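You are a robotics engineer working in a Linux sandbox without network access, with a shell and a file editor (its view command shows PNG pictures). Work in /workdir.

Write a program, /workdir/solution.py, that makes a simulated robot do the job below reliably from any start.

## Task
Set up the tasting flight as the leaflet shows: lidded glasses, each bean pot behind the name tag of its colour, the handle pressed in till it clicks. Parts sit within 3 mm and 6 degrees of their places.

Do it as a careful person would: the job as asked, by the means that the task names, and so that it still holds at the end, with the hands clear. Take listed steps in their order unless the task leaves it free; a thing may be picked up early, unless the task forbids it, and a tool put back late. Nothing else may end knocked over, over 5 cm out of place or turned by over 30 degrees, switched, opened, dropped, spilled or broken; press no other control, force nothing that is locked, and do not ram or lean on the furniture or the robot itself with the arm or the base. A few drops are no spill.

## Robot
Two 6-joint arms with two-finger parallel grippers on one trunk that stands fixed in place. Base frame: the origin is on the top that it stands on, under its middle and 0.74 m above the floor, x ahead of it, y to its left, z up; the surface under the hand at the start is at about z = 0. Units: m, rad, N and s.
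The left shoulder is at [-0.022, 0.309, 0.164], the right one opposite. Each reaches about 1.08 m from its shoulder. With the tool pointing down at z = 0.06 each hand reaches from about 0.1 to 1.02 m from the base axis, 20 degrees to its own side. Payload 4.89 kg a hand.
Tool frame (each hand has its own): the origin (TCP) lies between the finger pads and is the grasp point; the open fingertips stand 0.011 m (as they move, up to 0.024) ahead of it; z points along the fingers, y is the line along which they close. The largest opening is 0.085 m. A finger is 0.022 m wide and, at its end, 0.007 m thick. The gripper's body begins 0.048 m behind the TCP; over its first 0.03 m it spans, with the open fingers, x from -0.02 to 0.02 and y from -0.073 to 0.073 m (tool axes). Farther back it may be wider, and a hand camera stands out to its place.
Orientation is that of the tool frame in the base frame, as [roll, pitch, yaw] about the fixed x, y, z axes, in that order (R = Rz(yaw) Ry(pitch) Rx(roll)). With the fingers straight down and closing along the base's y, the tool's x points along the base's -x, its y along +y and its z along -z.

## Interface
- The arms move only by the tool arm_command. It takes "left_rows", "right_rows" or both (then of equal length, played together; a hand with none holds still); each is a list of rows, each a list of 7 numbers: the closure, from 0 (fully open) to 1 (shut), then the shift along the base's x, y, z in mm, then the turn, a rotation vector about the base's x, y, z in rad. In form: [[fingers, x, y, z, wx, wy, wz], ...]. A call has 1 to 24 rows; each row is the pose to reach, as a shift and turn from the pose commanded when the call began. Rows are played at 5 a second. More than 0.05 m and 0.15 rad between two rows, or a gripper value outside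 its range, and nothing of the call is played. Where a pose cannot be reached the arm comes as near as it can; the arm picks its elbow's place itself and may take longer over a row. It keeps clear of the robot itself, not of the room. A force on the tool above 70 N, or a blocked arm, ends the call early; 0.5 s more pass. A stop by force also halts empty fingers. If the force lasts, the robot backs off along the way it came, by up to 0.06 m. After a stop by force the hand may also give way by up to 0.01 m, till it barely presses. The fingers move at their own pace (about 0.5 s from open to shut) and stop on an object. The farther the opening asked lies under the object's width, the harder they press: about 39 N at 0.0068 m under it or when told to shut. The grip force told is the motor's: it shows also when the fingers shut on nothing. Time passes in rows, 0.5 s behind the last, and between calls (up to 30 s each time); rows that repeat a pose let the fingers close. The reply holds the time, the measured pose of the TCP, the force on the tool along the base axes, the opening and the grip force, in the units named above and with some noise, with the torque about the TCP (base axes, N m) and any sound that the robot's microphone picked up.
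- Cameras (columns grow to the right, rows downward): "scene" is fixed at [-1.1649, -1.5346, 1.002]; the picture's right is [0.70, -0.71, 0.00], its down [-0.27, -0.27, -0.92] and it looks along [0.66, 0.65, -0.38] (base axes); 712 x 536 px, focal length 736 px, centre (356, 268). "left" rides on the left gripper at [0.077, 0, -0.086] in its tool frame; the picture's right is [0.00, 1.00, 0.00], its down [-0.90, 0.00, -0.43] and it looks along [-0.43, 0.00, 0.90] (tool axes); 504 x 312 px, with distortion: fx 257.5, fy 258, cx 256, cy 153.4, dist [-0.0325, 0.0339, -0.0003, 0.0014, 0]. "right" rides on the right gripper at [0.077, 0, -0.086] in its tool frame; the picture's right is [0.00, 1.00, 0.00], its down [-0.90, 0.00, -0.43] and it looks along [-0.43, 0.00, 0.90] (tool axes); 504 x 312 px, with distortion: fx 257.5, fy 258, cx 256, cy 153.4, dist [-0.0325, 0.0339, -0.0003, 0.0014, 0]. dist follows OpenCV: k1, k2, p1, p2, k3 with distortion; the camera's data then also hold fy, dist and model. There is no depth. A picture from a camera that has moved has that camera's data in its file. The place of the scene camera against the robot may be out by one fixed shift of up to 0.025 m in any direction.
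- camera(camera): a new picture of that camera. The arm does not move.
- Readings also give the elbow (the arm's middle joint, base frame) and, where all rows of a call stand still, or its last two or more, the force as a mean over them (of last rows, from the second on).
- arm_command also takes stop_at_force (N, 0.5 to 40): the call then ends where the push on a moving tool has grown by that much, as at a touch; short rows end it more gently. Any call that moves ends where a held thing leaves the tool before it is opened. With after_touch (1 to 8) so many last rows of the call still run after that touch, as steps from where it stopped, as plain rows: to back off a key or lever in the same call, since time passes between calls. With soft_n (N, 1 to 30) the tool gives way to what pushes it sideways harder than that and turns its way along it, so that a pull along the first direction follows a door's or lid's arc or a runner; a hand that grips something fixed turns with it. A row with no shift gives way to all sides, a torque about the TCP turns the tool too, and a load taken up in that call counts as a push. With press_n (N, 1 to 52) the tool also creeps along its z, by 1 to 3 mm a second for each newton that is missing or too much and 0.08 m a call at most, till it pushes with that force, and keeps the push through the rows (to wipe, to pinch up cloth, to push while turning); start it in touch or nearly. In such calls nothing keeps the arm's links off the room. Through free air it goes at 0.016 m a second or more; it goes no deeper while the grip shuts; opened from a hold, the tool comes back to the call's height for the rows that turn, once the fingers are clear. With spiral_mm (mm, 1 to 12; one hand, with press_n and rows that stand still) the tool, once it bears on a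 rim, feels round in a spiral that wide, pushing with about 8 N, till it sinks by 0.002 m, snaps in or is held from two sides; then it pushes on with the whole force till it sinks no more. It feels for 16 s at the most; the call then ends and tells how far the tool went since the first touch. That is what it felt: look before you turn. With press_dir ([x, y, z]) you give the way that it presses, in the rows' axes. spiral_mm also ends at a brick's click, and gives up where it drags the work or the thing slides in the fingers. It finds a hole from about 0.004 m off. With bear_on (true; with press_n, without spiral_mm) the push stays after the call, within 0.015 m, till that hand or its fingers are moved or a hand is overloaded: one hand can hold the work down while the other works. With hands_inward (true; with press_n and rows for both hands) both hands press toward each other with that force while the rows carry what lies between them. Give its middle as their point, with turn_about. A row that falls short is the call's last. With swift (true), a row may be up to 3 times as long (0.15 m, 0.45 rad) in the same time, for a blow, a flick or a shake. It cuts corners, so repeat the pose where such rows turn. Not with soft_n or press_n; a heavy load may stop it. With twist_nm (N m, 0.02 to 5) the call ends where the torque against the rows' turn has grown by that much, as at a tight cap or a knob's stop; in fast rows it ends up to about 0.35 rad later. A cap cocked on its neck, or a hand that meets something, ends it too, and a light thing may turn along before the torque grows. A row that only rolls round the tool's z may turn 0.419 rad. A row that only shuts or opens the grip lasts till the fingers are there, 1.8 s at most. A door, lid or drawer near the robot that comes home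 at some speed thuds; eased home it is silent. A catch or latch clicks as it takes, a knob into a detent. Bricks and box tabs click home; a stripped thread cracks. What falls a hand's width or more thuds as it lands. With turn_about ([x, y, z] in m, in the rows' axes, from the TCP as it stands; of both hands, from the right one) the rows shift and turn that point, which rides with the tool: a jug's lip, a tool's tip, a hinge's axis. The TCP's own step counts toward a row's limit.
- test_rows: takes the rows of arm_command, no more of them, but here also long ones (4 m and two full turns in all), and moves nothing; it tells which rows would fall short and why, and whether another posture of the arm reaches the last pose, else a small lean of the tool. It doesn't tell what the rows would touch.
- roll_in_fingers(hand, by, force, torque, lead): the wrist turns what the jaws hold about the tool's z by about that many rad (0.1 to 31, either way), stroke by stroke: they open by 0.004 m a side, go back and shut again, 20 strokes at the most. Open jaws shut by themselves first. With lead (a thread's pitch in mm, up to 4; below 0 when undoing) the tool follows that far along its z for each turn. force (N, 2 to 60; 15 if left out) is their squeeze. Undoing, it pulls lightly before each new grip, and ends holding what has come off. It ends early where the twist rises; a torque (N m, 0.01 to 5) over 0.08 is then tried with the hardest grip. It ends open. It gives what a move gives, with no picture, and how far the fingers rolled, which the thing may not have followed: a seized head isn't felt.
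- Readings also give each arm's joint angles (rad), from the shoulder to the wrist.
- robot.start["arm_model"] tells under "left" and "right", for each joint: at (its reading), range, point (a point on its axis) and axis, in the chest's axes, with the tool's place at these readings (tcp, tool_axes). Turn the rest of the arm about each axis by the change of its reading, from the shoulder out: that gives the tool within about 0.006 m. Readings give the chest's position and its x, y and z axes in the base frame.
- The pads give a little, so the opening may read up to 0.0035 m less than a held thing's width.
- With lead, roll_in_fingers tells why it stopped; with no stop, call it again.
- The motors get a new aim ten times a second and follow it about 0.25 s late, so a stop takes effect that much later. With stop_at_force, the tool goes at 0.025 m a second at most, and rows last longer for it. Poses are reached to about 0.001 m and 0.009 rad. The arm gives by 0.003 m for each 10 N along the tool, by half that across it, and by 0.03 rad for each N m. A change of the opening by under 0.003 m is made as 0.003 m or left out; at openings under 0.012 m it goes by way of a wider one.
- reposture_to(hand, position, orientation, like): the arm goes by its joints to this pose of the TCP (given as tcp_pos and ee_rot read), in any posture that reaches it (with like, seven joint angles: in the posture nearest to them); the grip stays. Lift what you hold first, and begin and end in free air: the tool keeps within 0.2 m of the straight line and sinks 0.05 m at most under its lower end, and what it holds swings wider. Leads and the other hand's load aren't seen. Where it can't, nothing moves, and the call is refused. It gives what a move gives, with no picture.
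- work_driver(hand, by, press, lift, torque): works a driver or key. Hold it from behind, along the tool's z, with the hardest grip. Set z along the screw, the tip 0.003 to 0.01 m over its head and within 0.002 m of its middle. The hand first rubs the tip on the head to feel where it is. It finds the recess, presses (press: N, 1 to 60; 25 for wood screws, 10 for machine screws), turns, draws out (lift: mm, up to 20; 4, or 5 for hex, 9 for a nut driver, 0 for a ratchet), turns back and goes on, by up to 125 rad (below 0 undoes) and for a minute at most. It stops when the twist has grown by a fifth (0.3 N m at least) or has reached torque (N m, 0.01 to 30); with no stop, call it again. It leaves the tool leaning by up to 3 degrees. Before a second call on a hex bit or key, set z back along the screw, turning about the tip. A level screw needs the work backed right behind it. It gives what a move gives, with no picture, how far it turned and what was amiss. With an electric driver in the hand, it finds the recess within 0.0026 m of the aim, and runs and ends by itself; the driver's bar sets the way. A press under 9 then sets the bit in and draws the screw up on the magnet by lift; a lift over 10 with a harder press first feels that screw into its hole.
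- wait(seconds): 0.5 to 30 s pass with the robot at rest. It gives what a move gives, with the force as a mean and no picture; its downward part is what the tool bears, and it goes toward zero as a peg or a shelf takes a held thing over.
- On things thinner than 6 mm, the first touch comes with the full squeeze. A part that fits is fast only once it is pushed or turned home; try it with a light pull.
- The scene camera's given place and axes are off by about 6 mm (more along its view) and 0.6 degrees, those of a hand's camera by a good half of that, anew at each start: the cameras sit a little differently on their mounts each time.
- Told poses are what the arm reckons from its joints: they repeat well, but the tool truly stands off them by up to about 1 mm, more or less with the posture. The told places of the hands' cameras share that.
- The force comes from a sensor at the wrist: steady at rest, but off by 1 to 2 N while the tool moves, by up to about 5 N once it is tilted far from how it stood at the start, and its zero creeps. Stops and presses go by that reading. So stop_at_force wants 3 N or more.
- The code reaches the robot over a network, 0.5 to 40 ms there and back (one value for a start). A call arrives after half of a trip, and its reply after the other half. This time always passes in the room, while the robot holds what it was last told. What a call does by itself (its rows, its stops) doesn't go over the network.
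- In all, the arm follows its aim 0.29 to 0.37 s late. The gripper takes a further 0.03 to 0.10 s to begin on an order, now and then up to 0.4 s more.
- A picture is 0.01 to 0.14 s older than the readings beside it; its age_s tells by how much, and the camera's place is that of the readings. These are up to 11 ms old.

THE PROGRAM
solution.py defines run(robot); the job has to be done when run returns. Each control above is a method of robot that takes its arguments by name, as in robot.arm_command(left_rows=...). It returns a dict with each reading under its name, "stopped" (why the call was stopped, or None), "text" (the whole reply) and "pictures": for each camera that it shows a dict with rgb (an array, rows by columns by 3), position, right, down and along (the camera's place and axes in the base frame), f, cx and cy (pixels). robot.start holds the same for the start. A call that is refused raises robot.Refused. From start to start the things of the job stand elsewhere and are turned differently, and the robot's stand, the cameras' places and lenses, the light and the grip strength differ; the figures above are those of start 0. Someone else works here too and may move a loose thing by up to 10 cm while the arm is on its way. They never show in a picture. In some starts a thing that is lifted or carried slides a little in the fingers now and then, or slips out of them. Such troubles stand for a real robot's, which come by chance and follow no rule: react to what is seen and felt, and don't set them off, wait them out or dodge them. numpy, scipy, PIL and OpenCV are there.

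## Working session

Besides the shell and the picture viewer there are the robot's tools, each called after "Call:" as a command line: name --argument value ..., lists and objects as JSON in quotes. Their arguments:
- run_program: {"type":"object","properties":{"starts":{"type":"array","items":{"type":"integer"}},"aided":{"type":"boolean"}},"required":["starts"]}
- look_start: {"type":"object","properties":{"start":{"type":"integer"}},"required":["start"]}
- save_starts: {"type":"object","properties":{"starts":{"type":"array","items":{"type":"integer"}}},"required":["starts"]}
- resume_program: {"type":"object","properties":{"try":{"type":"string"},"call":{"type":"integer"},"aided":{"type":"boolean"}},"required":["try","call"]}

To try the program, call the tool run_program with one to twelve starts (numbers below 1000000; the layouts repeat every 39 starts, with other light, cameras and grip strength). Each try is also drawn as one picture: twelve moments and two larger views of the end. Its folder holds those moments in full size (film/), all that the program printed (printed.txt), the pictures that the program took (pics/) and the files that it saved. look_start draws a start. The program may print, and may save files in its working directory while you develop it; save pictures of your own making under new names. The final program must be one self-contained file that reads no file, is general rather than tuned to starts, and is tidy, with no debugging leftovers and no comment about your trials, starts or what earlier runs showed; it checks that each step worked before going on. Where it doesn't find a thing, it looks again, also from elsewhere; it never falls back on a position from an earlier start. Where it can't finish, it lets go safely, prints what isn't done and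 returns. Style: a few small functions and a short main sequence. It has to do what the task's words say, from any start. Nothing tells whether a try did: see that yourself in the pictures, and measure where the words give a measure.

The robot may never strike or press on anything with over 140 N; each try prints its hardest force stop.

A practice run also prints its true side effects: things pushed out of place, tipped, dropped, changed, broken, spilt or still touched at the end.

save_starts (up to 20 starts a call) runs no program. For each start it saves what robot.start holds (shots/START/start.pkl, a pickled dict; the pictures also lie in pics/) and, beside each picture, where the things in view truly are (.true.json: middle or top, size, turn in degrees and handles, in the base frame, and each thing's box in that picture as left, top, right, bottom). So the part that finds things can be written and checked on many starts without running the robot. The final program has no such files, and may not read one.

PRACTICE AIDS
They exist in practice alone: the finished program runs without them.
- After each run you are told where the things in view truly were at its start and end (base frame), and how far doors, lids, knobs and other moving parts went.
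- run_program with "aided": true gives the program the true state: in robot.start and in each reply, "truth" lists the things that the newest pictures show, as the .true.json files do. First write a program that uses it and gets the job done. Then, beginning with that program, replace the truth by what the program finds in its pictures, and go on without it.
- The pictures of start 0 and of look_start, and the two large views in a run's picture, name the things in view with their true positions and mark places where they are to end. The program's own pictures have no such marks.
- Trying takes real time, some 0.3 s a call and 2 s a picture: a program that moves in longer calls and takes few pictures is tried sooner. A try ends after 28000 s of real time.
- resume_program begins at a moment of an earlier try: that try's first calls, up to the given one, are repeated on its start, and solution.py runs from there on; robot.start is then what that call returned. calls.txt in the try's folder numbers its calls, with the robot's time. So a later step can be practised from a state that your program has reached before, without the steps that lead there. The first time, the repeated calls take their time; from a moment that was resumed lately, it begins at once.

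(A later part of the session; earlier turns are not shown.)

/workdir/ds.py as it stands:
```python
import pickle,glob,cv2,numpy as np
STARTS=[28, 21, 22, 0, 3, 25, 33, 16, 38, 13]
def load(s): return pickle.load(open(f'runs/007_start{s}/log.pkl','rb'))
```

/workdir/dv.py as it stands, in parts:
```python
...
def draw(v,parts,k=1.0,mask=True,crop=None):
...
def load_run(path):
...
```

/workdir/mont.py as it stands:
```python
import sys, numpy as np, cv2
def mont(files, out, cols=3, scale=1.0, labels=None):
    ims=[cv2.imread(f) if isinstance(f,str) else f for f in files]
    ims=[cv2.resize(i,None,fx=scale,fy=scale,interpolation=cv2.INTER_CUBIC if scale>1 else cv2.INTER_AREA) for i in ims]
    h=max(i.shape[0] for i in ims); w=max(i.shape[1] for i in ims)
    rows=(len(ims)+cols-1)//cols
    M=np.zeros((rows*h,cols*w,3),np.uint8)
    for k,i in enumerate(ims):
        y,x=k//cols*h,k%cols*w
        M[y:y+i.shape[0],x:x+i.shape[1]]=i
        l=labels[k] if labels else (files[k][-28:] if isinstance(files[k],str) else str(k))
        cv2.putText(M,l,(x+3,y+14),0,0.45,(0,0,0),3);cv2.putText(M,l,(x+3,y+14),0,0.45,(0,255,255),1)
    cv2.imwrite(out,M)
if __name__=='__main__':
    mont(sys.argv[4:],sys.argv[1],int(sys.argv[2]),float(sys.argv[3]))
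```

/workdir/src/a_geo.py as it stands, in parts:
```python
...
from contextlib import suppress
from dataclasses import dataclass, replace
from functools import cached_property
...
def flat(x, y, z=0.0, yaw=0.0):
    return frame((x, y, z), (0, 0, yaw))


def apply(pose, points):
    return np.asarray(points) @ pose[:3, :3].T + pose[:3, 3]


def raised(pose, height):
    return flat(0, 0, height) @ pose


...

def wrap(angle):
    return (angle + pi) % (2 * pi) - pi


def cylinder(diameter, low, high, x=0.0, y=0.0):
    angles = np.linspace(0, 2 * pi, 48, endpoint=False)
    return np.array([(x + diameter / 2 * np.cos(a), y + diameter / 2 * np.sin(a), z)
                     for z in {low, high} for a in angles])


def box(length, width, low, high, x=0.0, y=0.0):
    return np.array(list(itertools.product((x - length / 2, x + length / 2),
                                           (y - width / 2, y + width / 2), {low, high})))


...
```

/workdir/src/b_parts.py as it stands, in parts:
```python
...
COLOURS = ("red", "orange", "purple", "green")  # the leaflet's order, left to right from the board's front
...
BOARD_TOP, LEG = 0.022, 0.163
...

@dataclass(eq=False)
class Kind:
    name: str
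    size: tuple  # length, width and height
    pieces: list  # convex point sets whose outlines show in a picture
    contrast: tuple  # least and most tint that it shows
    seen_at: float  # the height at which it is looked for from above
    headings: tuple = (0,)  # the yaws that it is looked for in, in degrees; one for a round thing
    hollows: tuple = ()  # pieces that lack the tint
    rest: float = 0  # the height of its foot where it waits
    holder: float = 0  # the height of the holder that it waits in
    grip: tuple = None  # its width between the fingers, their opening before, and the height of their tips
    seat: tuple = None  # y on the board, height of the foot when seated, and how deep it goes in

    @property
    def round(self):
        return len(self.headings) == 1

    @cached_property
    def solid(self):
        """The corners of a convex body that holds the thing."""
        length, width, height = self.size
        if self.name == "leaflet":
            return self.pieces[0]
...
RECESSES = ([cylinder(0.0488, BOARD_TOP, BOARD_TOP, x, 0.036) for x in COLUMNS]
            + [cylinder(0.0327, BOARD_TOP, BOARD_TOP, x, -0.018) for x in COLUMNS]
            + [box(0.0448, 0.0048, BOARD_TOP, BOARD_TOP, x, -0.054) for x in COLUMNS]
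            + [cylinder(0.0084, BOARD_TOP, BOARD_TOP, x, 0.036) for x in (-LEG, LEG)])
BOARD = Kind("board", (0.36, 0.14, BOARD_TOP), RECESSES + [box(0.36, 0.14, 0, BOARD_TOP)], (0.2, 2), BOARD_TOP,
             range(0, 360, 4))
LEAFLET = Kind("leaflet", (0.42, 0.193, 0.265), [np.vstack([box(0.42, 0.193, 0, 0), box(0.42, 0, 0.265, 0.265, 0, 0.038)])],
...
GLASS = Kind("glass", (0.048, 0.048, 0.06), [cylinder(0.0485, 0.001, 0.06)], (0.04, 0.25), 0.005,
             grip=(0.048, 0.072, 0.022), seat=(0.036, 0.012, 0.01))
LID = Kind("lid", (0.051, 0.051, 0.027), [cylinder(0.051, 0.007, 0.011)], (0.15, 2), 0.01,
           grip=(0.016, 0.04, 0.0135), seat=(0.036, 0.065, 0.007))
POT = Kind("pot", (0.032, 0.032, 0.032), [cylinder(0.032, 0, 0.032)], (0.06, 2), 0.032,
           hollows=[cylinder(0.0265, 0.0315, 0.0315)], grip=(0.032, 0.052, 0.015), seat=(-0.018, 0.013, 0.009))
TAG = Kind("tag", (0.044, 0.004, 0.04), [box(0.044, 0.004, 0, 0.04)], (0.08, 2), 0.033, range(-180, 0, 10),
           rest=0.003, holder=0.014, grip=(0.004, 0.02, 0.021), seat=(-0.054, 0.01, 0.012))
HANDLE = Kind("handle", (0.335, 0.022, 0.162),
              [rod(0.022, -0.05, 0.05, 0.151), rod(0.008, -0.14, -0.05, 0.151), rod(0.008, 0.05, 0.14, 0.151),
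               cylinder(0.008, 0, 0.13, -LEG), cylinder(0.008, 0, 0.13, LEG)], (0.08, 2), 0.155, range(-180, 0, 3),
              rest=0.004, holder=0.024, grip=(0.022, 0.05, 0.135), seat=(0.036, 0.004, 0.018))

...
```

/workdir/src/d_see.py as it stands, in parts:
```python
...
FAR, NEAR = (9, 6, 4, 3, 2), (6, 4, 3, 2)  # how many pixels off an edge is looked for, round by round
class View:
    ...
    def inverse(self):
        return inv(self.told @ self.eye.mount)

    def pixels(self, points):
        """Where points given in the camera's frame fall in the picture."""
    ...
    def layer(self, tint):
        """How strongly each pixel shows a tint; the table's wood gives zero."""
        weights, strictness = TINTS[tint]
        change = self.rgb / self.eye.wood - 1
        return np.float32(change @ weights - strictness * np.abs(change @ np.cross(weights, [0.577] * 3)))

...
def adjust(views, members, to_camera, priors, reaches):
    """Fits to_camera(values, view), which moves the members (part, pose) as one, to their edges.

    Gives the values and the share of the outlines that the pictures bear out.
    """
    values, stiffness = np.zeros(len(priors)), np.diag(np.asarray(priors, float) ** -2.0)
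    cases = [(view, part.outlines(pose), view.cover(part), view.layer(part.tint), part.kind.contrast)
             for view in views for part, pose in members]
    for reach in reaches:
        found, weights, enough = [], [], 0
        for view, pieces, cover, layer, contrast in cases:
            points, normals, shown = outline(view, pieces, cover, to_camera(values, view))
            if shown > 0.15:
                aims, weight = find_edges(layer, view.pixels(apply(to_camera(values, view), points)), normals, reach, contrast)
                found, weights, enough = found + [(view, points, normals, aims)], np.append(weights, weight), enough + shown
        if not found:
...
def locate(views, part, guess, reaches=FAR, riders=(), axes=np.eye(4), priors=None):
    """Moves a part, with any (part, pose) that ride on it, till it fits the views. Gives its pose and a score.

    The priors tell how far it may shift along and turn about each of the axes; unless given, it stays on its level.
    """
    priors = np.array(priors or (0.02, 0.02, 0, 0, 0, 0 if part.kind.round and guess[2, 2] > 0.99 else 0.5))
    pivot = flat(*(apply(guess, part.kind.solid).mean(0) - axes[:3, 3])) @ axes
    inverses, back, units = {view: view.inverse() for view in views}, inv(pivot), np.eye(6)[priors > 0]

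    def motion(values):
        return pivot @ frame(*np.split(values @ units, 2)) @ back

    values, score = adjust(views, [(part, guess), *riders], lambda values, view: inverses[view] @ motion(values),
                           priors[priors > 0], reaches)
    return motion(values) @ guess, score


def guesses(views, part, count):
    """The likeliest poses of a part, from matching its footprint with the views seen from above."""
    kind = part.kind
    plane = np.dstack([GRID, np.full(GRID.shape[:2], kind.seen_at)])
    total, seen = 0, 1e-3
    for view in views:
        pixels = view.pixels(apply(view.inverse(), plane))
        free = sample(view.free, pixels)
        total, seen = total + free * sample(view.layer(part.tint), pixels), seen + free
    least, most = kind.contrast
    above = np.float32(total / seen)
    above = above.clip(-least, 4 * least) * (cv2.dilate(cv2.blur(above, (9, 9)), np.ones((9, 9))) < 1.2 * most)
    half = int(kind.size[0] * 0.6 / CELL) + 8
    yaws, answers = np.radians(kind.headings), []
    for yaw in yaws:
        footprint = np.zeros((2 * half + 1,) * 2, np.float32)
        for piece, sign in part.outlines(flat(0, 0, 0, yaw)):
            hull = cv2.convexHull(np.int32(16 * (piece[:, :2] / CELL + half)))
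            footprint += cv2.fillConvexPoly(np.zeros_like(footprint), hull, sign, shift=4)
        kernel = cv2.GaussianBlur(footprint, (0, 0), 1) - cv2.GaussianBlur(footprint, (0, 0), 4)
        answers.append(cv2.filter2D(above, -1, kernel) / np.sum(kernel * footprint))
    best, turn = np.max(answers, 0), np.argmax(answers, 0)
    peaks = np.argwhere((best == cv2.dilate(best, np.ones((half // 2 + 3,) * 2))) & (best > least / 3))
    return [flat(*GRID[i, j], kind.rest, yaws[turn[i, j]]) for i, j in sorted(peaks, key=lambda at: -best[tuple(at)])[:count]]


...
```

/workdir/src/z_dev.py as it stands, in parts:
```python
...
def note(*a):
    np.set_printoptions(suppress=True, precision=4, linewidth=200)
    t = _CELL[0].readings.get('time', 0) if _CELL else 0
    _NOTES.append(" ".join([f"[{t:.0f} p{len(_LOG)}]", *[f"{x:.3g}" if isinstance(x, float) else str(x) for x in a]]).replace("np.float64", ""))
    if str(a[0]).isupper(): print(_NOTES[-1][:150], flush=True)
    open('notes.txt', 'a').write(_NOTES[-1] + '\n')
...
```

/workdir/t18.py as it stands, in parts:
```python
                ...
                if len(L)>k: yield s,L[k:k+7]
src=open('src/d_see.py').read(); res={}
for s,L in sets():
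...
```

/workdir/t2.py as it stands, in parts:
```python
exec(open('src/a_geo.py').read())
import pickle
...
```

View /workdir/v/a.png

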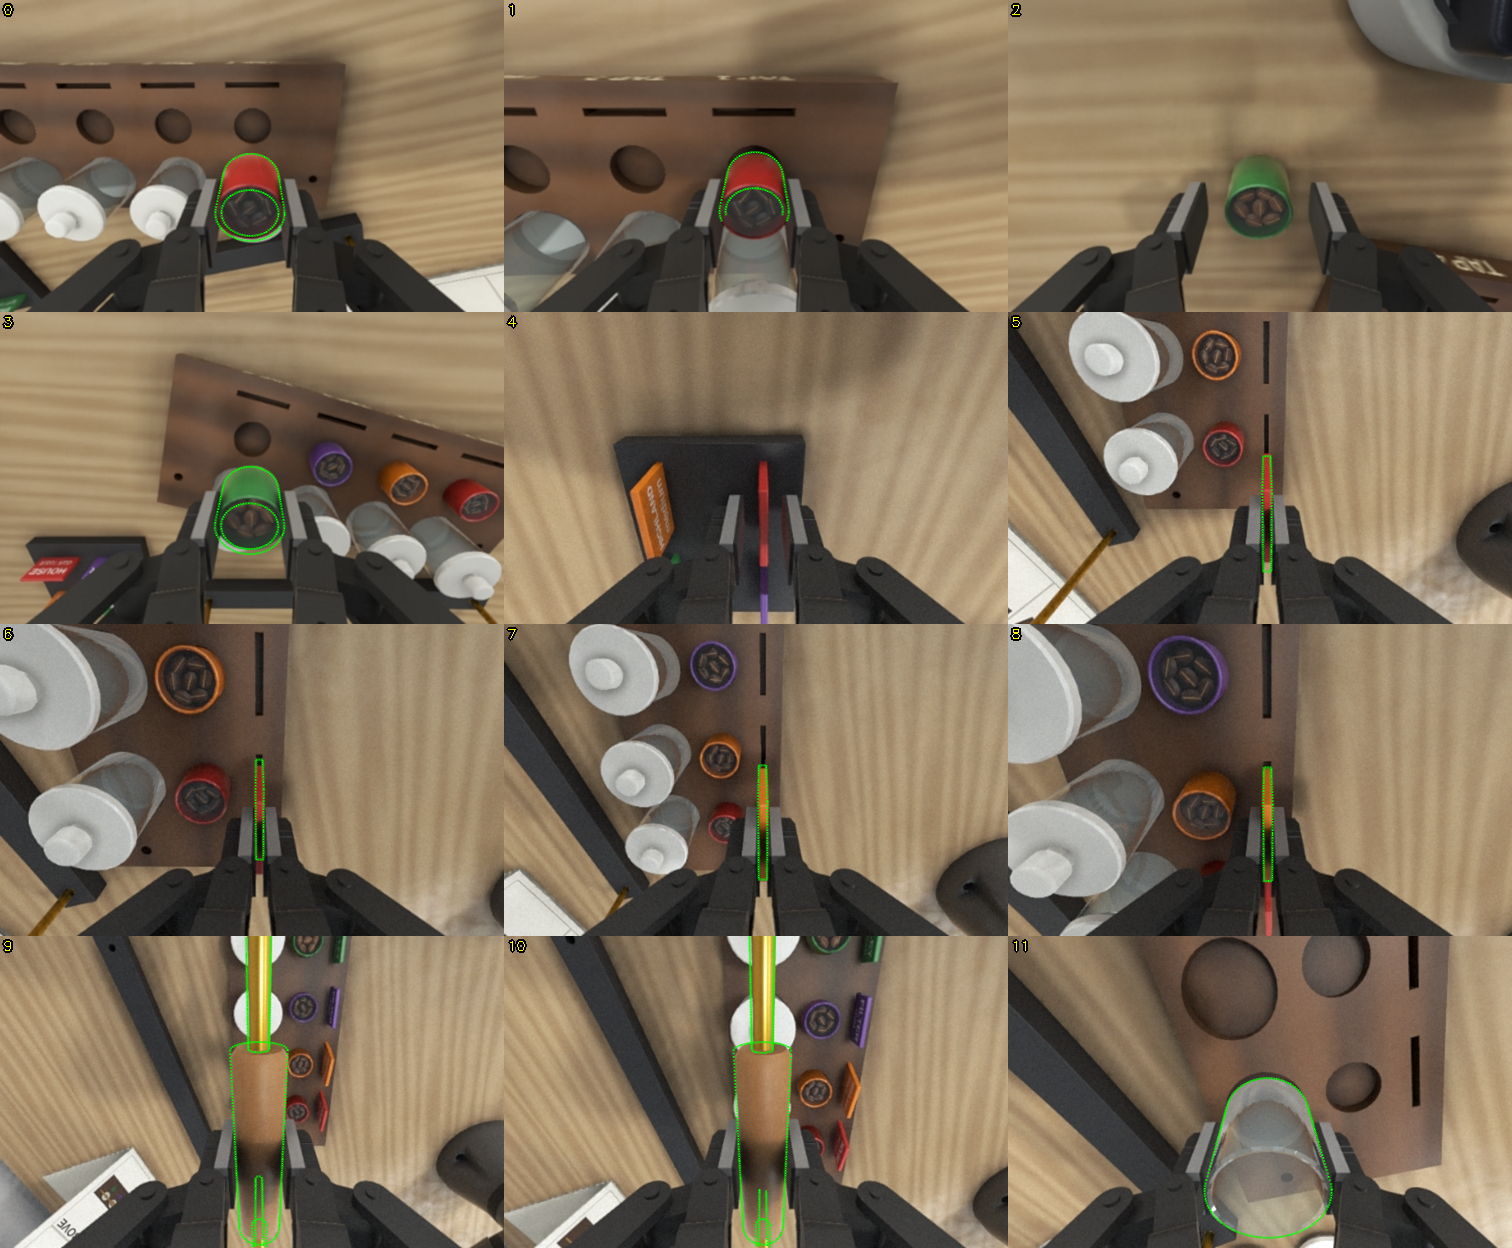

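```bash
cd /workdir && cat > t23.py <<'E'
from dv import *
import sys
cases=[]
for s in (2,4,6,7,8,10,11):
    V=load_run(f'runs/010_start{s}')
    for i,v in enumerate(V):
        p=v.eye.load
        if p is None or p.kind in (HANDLE,): continue
        if V[i-1].eye.load is None: g0=v.l['grip']
        elif i<2 or V[i-2].eye.load is not None: continue
        pose=v.tool@g0; c=apply(pose,[0,0,p.kind.size[2]/2]); T=[t for t in v.l['truth'] if p.kind.name in t['name']]
        if not T: continue
        t=min(T,key=lambda t:norm(t['centre']-c)); d=v.tool[:3,:3].T@(t['centre']-c)*1000
        if abs(d[0])>20: continue
        cases.append((s,i,v,p,pose,d))
pickle.dump([(c[0],c[1],c[4],c[5]) for c in cases],open('inhand.pkl','wb'))
def run(kind,sx,sz,slides,pen,verbose=True):
    R=[]
    for s,i,v,p,pose,d in cases:
        if p.kind is not kind: continue
        fits=[locate([v],p,raised(pose,-sl),NEAR,axes=v.tool,priors=(sx,0.001,sz,0,0,0)) for sl in slides]
        q,sc=max(fits,key=lambda f:f[1]-pen*abs((f[0]-pose)[2,3]))
        e=v.tool[:3,:3].T@(q-pose)[:3,3]*1000; R.append([*e,*d,sc])
        if verbose and (abs(e[2]-d[2])>1.8 or abs(d[2])>2.5): print('   ',s,i,p,e.round(1),d.round(1),round(sc,2))
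    R=np.array(R); print(kind.name,sx,sz,'n',len(R),'mean',(R[:,:3]-R[:,3:6]).mean(0).round(2),'sd',(R[:,:3]-R[:,3:6]).std(0).round(2),'raw sd',R[:,3:6].std(0).round(2),'score',R[:,6].min().round(2),R[:,6].mean().round(2))
sl=np.arange(0,.04,.004)
for k in (GLASS,LID): run(k,.0007,.003,sl,5)
for h in (.0265,.0275,None):
    POT.hollows=[cylinder(h,.0315,.0315)] if h else []; print(h); run(POT,.0007,.003,sl,5)
run(TAG,.0007,.0003,[0],5)
E
time python3 t23.py
```

```text
    4 21 glass [-0.7  0.1  6.3] [-0.5 -0.2  4.8] 0.86
    4 22 glass [-0.6  0.3  6.4] [-0.1 -0.2  5.6] 0.88
    11 21 glass [-1.8  0.6  5.2] [-0.5  0.2  3.1] 0.8
    11 22 glass [-1.4  0.4  4.7] [-1.  -0.4  3.6] 0.78
glass 0.0007 0.003 n 54 mean [-0.71  0.47  0.58] sd [0.47 0.58 0.45] raw sd [0.69 0.38 1.2 ] score 0.65 0.87
lid 0.0007 0.003 n 56 mean [ 0.26  0.48 -0.27] sd [0.55 0.61 0.51] raw sd [0.63 0.54 0.38] score 0.78 0.9
0.0265
    2 70 orange pot [ 0.9 -0.  -1.6] [0.4 0.2 0.3] 0.68
    4 57 red pot [-0.5 -0.2  3.7] [-0.2 -0.6 -0. ] 0.65
    4 62 orange pot [-0.  -0.1  2.2] [-0.6 -0.  -0.1] 0.65
    4 67 purple pot [ 0.2 -0.3  2.1] [ 0.1 -0.6 -0.5] 0.61
    4 76 green pot [ 0.2 -0.1  2.1] [-0.5 -0.2  3. ] 0.65
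    7 64 orange pot [ 0.1 -0.   2.5] [-0.6 -0.8  0.4] 0.6
    10 64 orange pot [-0.5  0.2  2.1] [ 1.7  0.2 -0.4] 0.64
    10 69 purple pot [-0.2 -0.2  2.1] [ 2.2  0.1 -0.3] 0.65
pot 0.0007 0.003 n 46 mean [-0.13  0.29  0.22] sd [0.89 0.64 1.21] raw sd [0.79 0.45 0.66] score 0.57 0.65
0.0275
    2 70 orange pot [ 1.2  0.  -1.6] [0.4 0.2 0.3] 0.85
    4 56 red pot [-0.1  0.   1.8] [-0.1  0.1 -0.2] 0.79
    4 61 orange pot [-0.8 -0.1  1.5] [ 0.2  0.3 -0.5] 0.82
    4 62 orange pot [-0.6 -0.1  2.3] [-0.6 -0.  -0.1] 0.67
    4 67 purple pot [ 0.2 -0.2  1.5] [ 0.1 -0.6 -0.5] 0.69
    4 76 green pot [ 0.5 -0.   2. ] [-0.5 -0.2  3. ] 0.79
    10 69 purple pot [-0.3 -0.1  1.5] [ 2.2  0.1 -0.3] 0.74
pot 0.0007 0.003 n 46 mean [-0.15  0.33  0.04] sd [0.86 0.67 1.01] raw sd [0.79 0.45 0.66] score 0.61 0.77
None
    4 61 orange pot [-1.4 -0.1  1.8] [ 0.2  0.3 -0.5] 0.84
    4 62 orange pot [-0.7 -0.1 -2. ] [-0.6 -0.  -0.1] 0.75
    4 76 green pot [-0.4  0.1  3.2] [-0.5 -0.2  3. ] 0.81
    7 64 orange pot [-0.5 -0.4 -1.5] [-0.6 -0.8  0.4] 0.74
    10 64 orange pot [1.2 0.5 8.5] [ 1.7  0.2 -0.4] 0.78
pot 0.0007 0.003 n 46 mean [-0.7   0.34  0.43] sd [0.75 0.65 1.51] raw sd [0.79 0.45 0.66] score 0.7 0.82
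    4 81 red tag [-0.   0.1 -0. ] [-1.3  0.4  6. ] 0.59
    4 82 red tag [-0.   0.1 -0. ] [-0.6 -0.2  5.7] 0.58
    11 81 orange tag [0.4 0.4 0. ] [-1.   0.2  4.1] 0.7
    11 82 orange tag [0.6 0.4 0. ] [-1.1 -0.   4.5] 0.73
tag 0.0007 0.0003 n 18 mean [ 0.79  0.11 -1.07] sd [0.42 0.31 2.19] raw sd [0.38 0.24 2.21] score 0.58 0.72
real	0m30.226s
user	0m25.826s
sys	0m3.105s
```

```bash
cd /workdir && sed -n 1,22p runs/010_start7/notes.txt | sed 's/np.float64//g' | cut -c1-200; cat > t24.py <<'E'
from dv import *
V=load_run('runs/010_start7')
ims=[]
for i in range(14,21):
    v=V[i]; p=v.eye.load
    ims.append(draw(v,[p] if p else [],1,False)); print(i,v.hand,p,v.tool[:3,3],v.l['last'][v.hand+'_grip_width'],[(t['centre'],t['tilt']) for t in v.l['truth'] if 'glass' in t['name']])
mont(ims,'v/a.png',4,.8)
E
python3 t24.py
```

```text
[31 p7] calibrated 0.872
[72 p14] calibrated 0.863
[94 p15] confirm glass 0.834 [-0.1412 -0.788 ] 0 [ 0.26    0.2096  0.1237  2.36   -0.002 ]
[97 p15] TROUBLE glass the left hand did not arrive: stopped in row 6 (left hand): the force on the tool changed by as much as was asked; the commanded pose now lies on the row's line, as far along as
[101 p16] confirm glass 0 [0. 0.] 0 [0.2596 0.21   0.124  2.876  0.003 ]
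[101 p16] TROUBLE glass the glass is not where it was
[103 p17] confirm glass 0.776 [-0.455  -0.0061] 0 [0.3017 0.2262 0.123  2.883  0.002 ]
[107 p18] confirm glass 0.747 [ 0.2949 -0.1471] 0 [0.3014 0.225  0.046  2.883  0.002 ]
[110 p18] shut 0.0479 [-0.467   0.2496  0.5167] [-0.0028 -0.0086 -0.0068]
[114 p19] load ((0.87), [-0.2, -0.3, -0.3], (0.001)) ((0.88), [-0.1, -0.3, -0.5], (0.001)) ((0.88), [-0.1, -0.3, -0.5], (0.006))
[114 p19] board 0.962 [-0.0894  0.2397] -0.000263
[118 p20] load ((0.0), [0.0, 0.0, -0.0], (0.0)) ((0.61), [0.3, 0.1, -13.7], (0.0)) ((0.6), [-0.1, 0.2, -5.4], (0.008))
[118 p20] SLID
[118 p20] board 0.933 [ 0.2303 -0.0585] 7.57e-05
[122 p20] down False [-0.2031  0.2409 -2.8938] [-0.0026 -0.0031  0.0002] [0.3518 0.0727 0.0702 2.8568 0.0007]
[125 p21] board 0.946 [-0.0301 -0.188 ] 0.000171
[125 p21] check 0.955 [-0.5708 -0.2729]
[146 p22] confirm glass 0.878 [ 0.2513 -0.4182] 0 [ 0.1705  0.2104  0.1238 -1.835   0.005 ]
[150 p23] confirm glass 0.803 [0.2968 0.6024] 0 [ 0.1704  0.2109  0.0458 -1.834  -0.002 ]
[153 p23] shut 0.0475 [-0.1112 -0.6807  0.3167] [ 0.0021  0.0001 -0.0014]
[157 p24] load ((0.83), [0.6, 0.3, -0.2], (0.001)) ((0.83), [0.6, 0.4, -0.3], (0.001)) ((0.85), [0.7, 0.5, -0.3], (0.013))
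[157 p24] board 0.959 [ 0.6743 -0.1551] 0.000992
14 left None [0.26   0.2096 0.1237] 0.0727 [([0.17, 0.21, 0.03], 0), ([0.093, 0.153, 0.03], 0), ([0.26, 0.21, 0.03], 0), ([0.157, 0.301, 0.03], 0)]
15 left None [0.2596 0.21   0.124 ] 0.0727 [([0.17, 0.21, 0.03], 0), ([0.093, 0.153, 0.03], 0), ([0.301, 0.226, 0.03], 0), ([0.157, 0.301, 0.03], 0)]
16 left None [0.3017 0.2262 0.123 ] 0.0727 [([0.17, 0.21, 0.03], 0), ([0.093, 0.153, 0.03], 0), ([0.301, 0.226, 0.03], 0), ([0.157, 0.301, 0.03], 0)]
17 left None [0.3014 0.225  0.046 ] 0.0727 [([0.17, 0.21, 0.03], 0), ([0.093, 0.153, 0.03], 0), ([0.301, 0.226, 0.03], 0), ([0.157, 0.301, 0.03], 0)]
18 left glass [0.3518 0.0723 0.1545] 0.0479 [([0.17, 0.21, 0.03], 0), ([0.093, 0.153, 0.03], 0), ([0.352, 0.072, 0.141], 1), ([0.157, 0.301, 0.03], 0)]
19 left glass [0.3521 0.0727 0.0748] 0.0479 [([0.17, 0.21, 0.03], 0), ([0.093, 0.153, 0.03], 0), ([0.352, 0.073, 0.061], 1), ([0.157, 0.301, 0.03], 0)]
20 left None [0.3515 0.0731 0.1474] 0.0601 [([0.17, 0.21, 0.03], 0), ([0.093, 0.153, 0.03], 0), ([0.352, 0.072, 0.042], 0), ([0.157, 0.301, 0.03], 0)]
```

View /workdir/v/a.png

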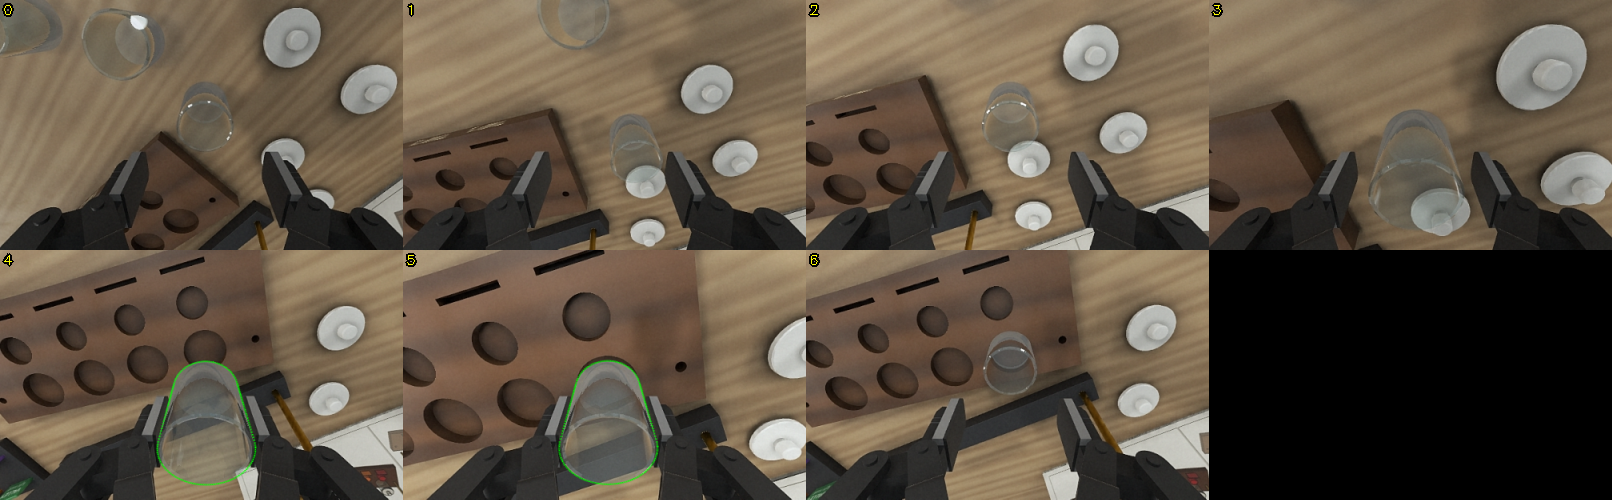

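```bash
cd /workdir && cat > t25.py <<'E'
from dv import *
C=[]
for s in (4,7,11):
    V=load_run(f'runs/010_start{s}')
    for i,v in enumerate(V):
        for p in v.P:
            if p.kind is TAG and p.pose is not None and p is not v.eye.load:
                c=apply(p.pose,[0,0,.025]); q=apply(v.inverse(),c); u=v.pixels(q)
                if not(30<u[0]<474 and 30<u[1]<280) or q[2]<0 or v.free[int(u[1]),int(u[0])]<.9: continue
                d=apply(inv(p.pose),v.told[:3,3])-[0,0,.025]
                C.append((d[1]/norm(d)**3,s,i,v,c,p.tint))
C.sort(key=lambda c:c[0]); ims=[]
for c in C[:8]+C[-8:]:
    ims.append(draw(c[3],[],3,False,(c[4],130))); print(round(c[0]),c[1],c[2],c[5])
mont(ims,'v/a.png',4,1)
E
python3 t25.py
```

```text
-30 11 75 green
-19 11 75 orange
-19 7 77 orange
-19 7 87 green
-18 4 80 orange
-18 4 90 green
-18 11 85 green
-13 4 64 purple
5 7 100 orange
5 4 102 purple
5 7 104 purple
6 4 100 red
6 7 102 purple
7 7 97 orange
8 11 79 purple
29 11 80 purple
```

View /workdir/v/a.png

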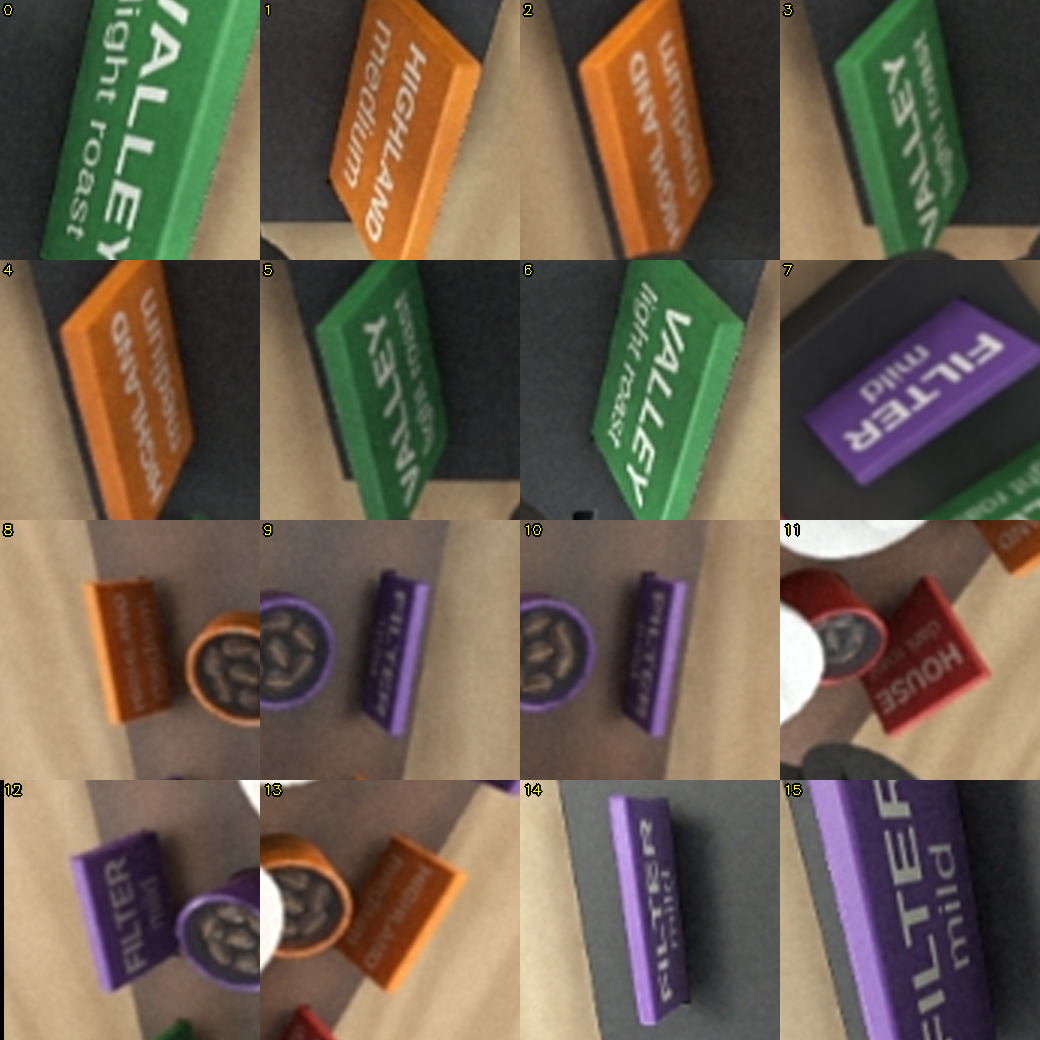

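```bash
cd /workdir && cp -r src old/src010 && python3 - <<'E'
import re
def sub(path,a,b,n=1):
    s=open(path).read(); assert s.count(a)>=1,(path,a); open(path,'w').write(s.replace(a,b) if n==0 else s.replace(a,b,n))
P='src/b_parts.py'
sub(P,'''BOARD = Kind("board", (0.36, 0.14, BOARD_TOP), RECESSES + [box(0.36, 0.14, 0, BOARD_TOP)], (0.2, 2), BOARD_TOP,
             range(0, 360, 4))''','''BOARD = Kind("board", (0.36, 0.14, BOARD_TOP), RECESSES, (0.2, 2), BOARD_TOP, range(0, 360, 4))''')
sub(P,'cylinder(0.0265,','cylinder(0.0275,')
sub(P,'seat=(0.036, 0.004, 0.018))','seat=(0.036, 0.007, 0.015))')
s=open(P).read(); i=s.index('@dataclass(eq=False)\nclass Part')
open(P,'w').write(s[:i]+'''@dataclass(eq=False)
class Part:
    kind: Kind
    tint: str
    column: float = 0  # x of its seat on the board
    pose: np.ndarray = None  # where it was last known to be
    lost: bool = True
    seated: bool = False

    def __str__(self):
        return f"{self.tint} {self.kind.name}" if self.tint in COLOURS else self.kind.name

    def seat(self, board_pose):
        return board_pose @ flat(self.column, *self.kind.seat[:2])

    def outlines(self, pose):
        """The pieces at a pose, less what is sunk in a holder or the board, each with the sign of its tint."""
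        if not upright(pose):
            return [(apply(pose, piece), 1) for piece in self.kind.pieces]
        level = BOARD_TOP if pose[2, 3] > 0.006 else self.kind.holder
        return [(np.maximum(apply(pose, piece), (-np.inf, -np.inf, level)), sign)
                for pieces, sign in ((self.kind.pieces, 1), (self.kind.hollows, -1)) for piece in pieces]
''')
sub('src/a_geo.py','def wrap(angle):','''def upright(pose):
    return pose[2, 2] > 0.9


def offset(first, second):
    """The level distance between two poses."""
    return norm((first - second)[:2, 3])


def wrap(angle):''')
sub('src/a_geo.py','from dataclasses import dataclass, replace','from dataclasses import dataclass')
D='src/d_see.py'
sub(D,'''view.layer(part.tint), part.kind.contrast)
             for view''','''view.layer(part.tint),
              (part.kind.contrast[0], part.kind.contrast[1] if part.lost else np.inf)) for view''')
sub(D,'above.clip(-least, 4 * least)','above.clip(-least, 8 * least)')
sub(D,'np.ones((half // 2 + 3,) * 2)','np.ones((min(half // 2 + 3, 21),) * 2)')
sub(D,'guess[2, 2] > 0.99','upright(guess)')
E
cat t18.py; cat ds.py; sed -n 1,200p src/d_see.py | grep -n "part.lost" 
```

```text
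from dv import *
import os
def sets():
    for run,ss in (('008',(0,13,16,28)),('010',(2,4,5,6,7,8,9,10,11,12))):
        for s in ss:
            D=pickle.load(open(f'runs/{run}_start{s}/log.pkl','rb')); L=D['log'][:14]
            for k in (0,7):
                if len(L)>k: yield s,L[k:k+7]
src=open('src/d_see.py').read(); res={}
for s,L in sets():
    for l in L: l['tag']=''
    V,eyes=mkviews(L[:4]); t=truth(s)[0]; T=flat(*t['centre'][:2],0,np.radians(t['yaw']))
    for name,clip,kind in (('rec8',8,replace(BOARD,pieces=RECESSES)),('all8',8,BOARD)):
        exec(src.replace('4 * least)',f'{clip} * least)').replace('half // 2 + 3','min(half // 2 + 3, 21)'))
        G=guesses(V,Part(kind,'dark'),6); ok=[norm((g-T)[:2,3])<.012 and abs(wrap(yaw_of(g)-yaw_of(T)))<.1 for g in G]
        sc=[locate(V,Part(kind,'dark'),g)[1] for g in G]; b=np.argmax(sc)
        res.setdefault(name,[]).append(f"{s}:{ok.index(True) if any(ok) else '-'}{'' if ok[b] else '!'}({sc[b]:.2f},{sorted(sc)[-2]:.2f})")
for k,v in res.items(): print(k,' '.join(v))
import pickle,glob,cv2,numpy as np
STARTS=[28, 21, 22, 0, 3, 25, 33, 16, 38, 13]
def load(s): return pickle.load(open(f'runs/007_start{s}/log.pkl','rb'))
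99:              (part.kind.contrast[0], part.kind.contrast[1] if part.lost else np.inf)) for view in views for part, pose in members]
```

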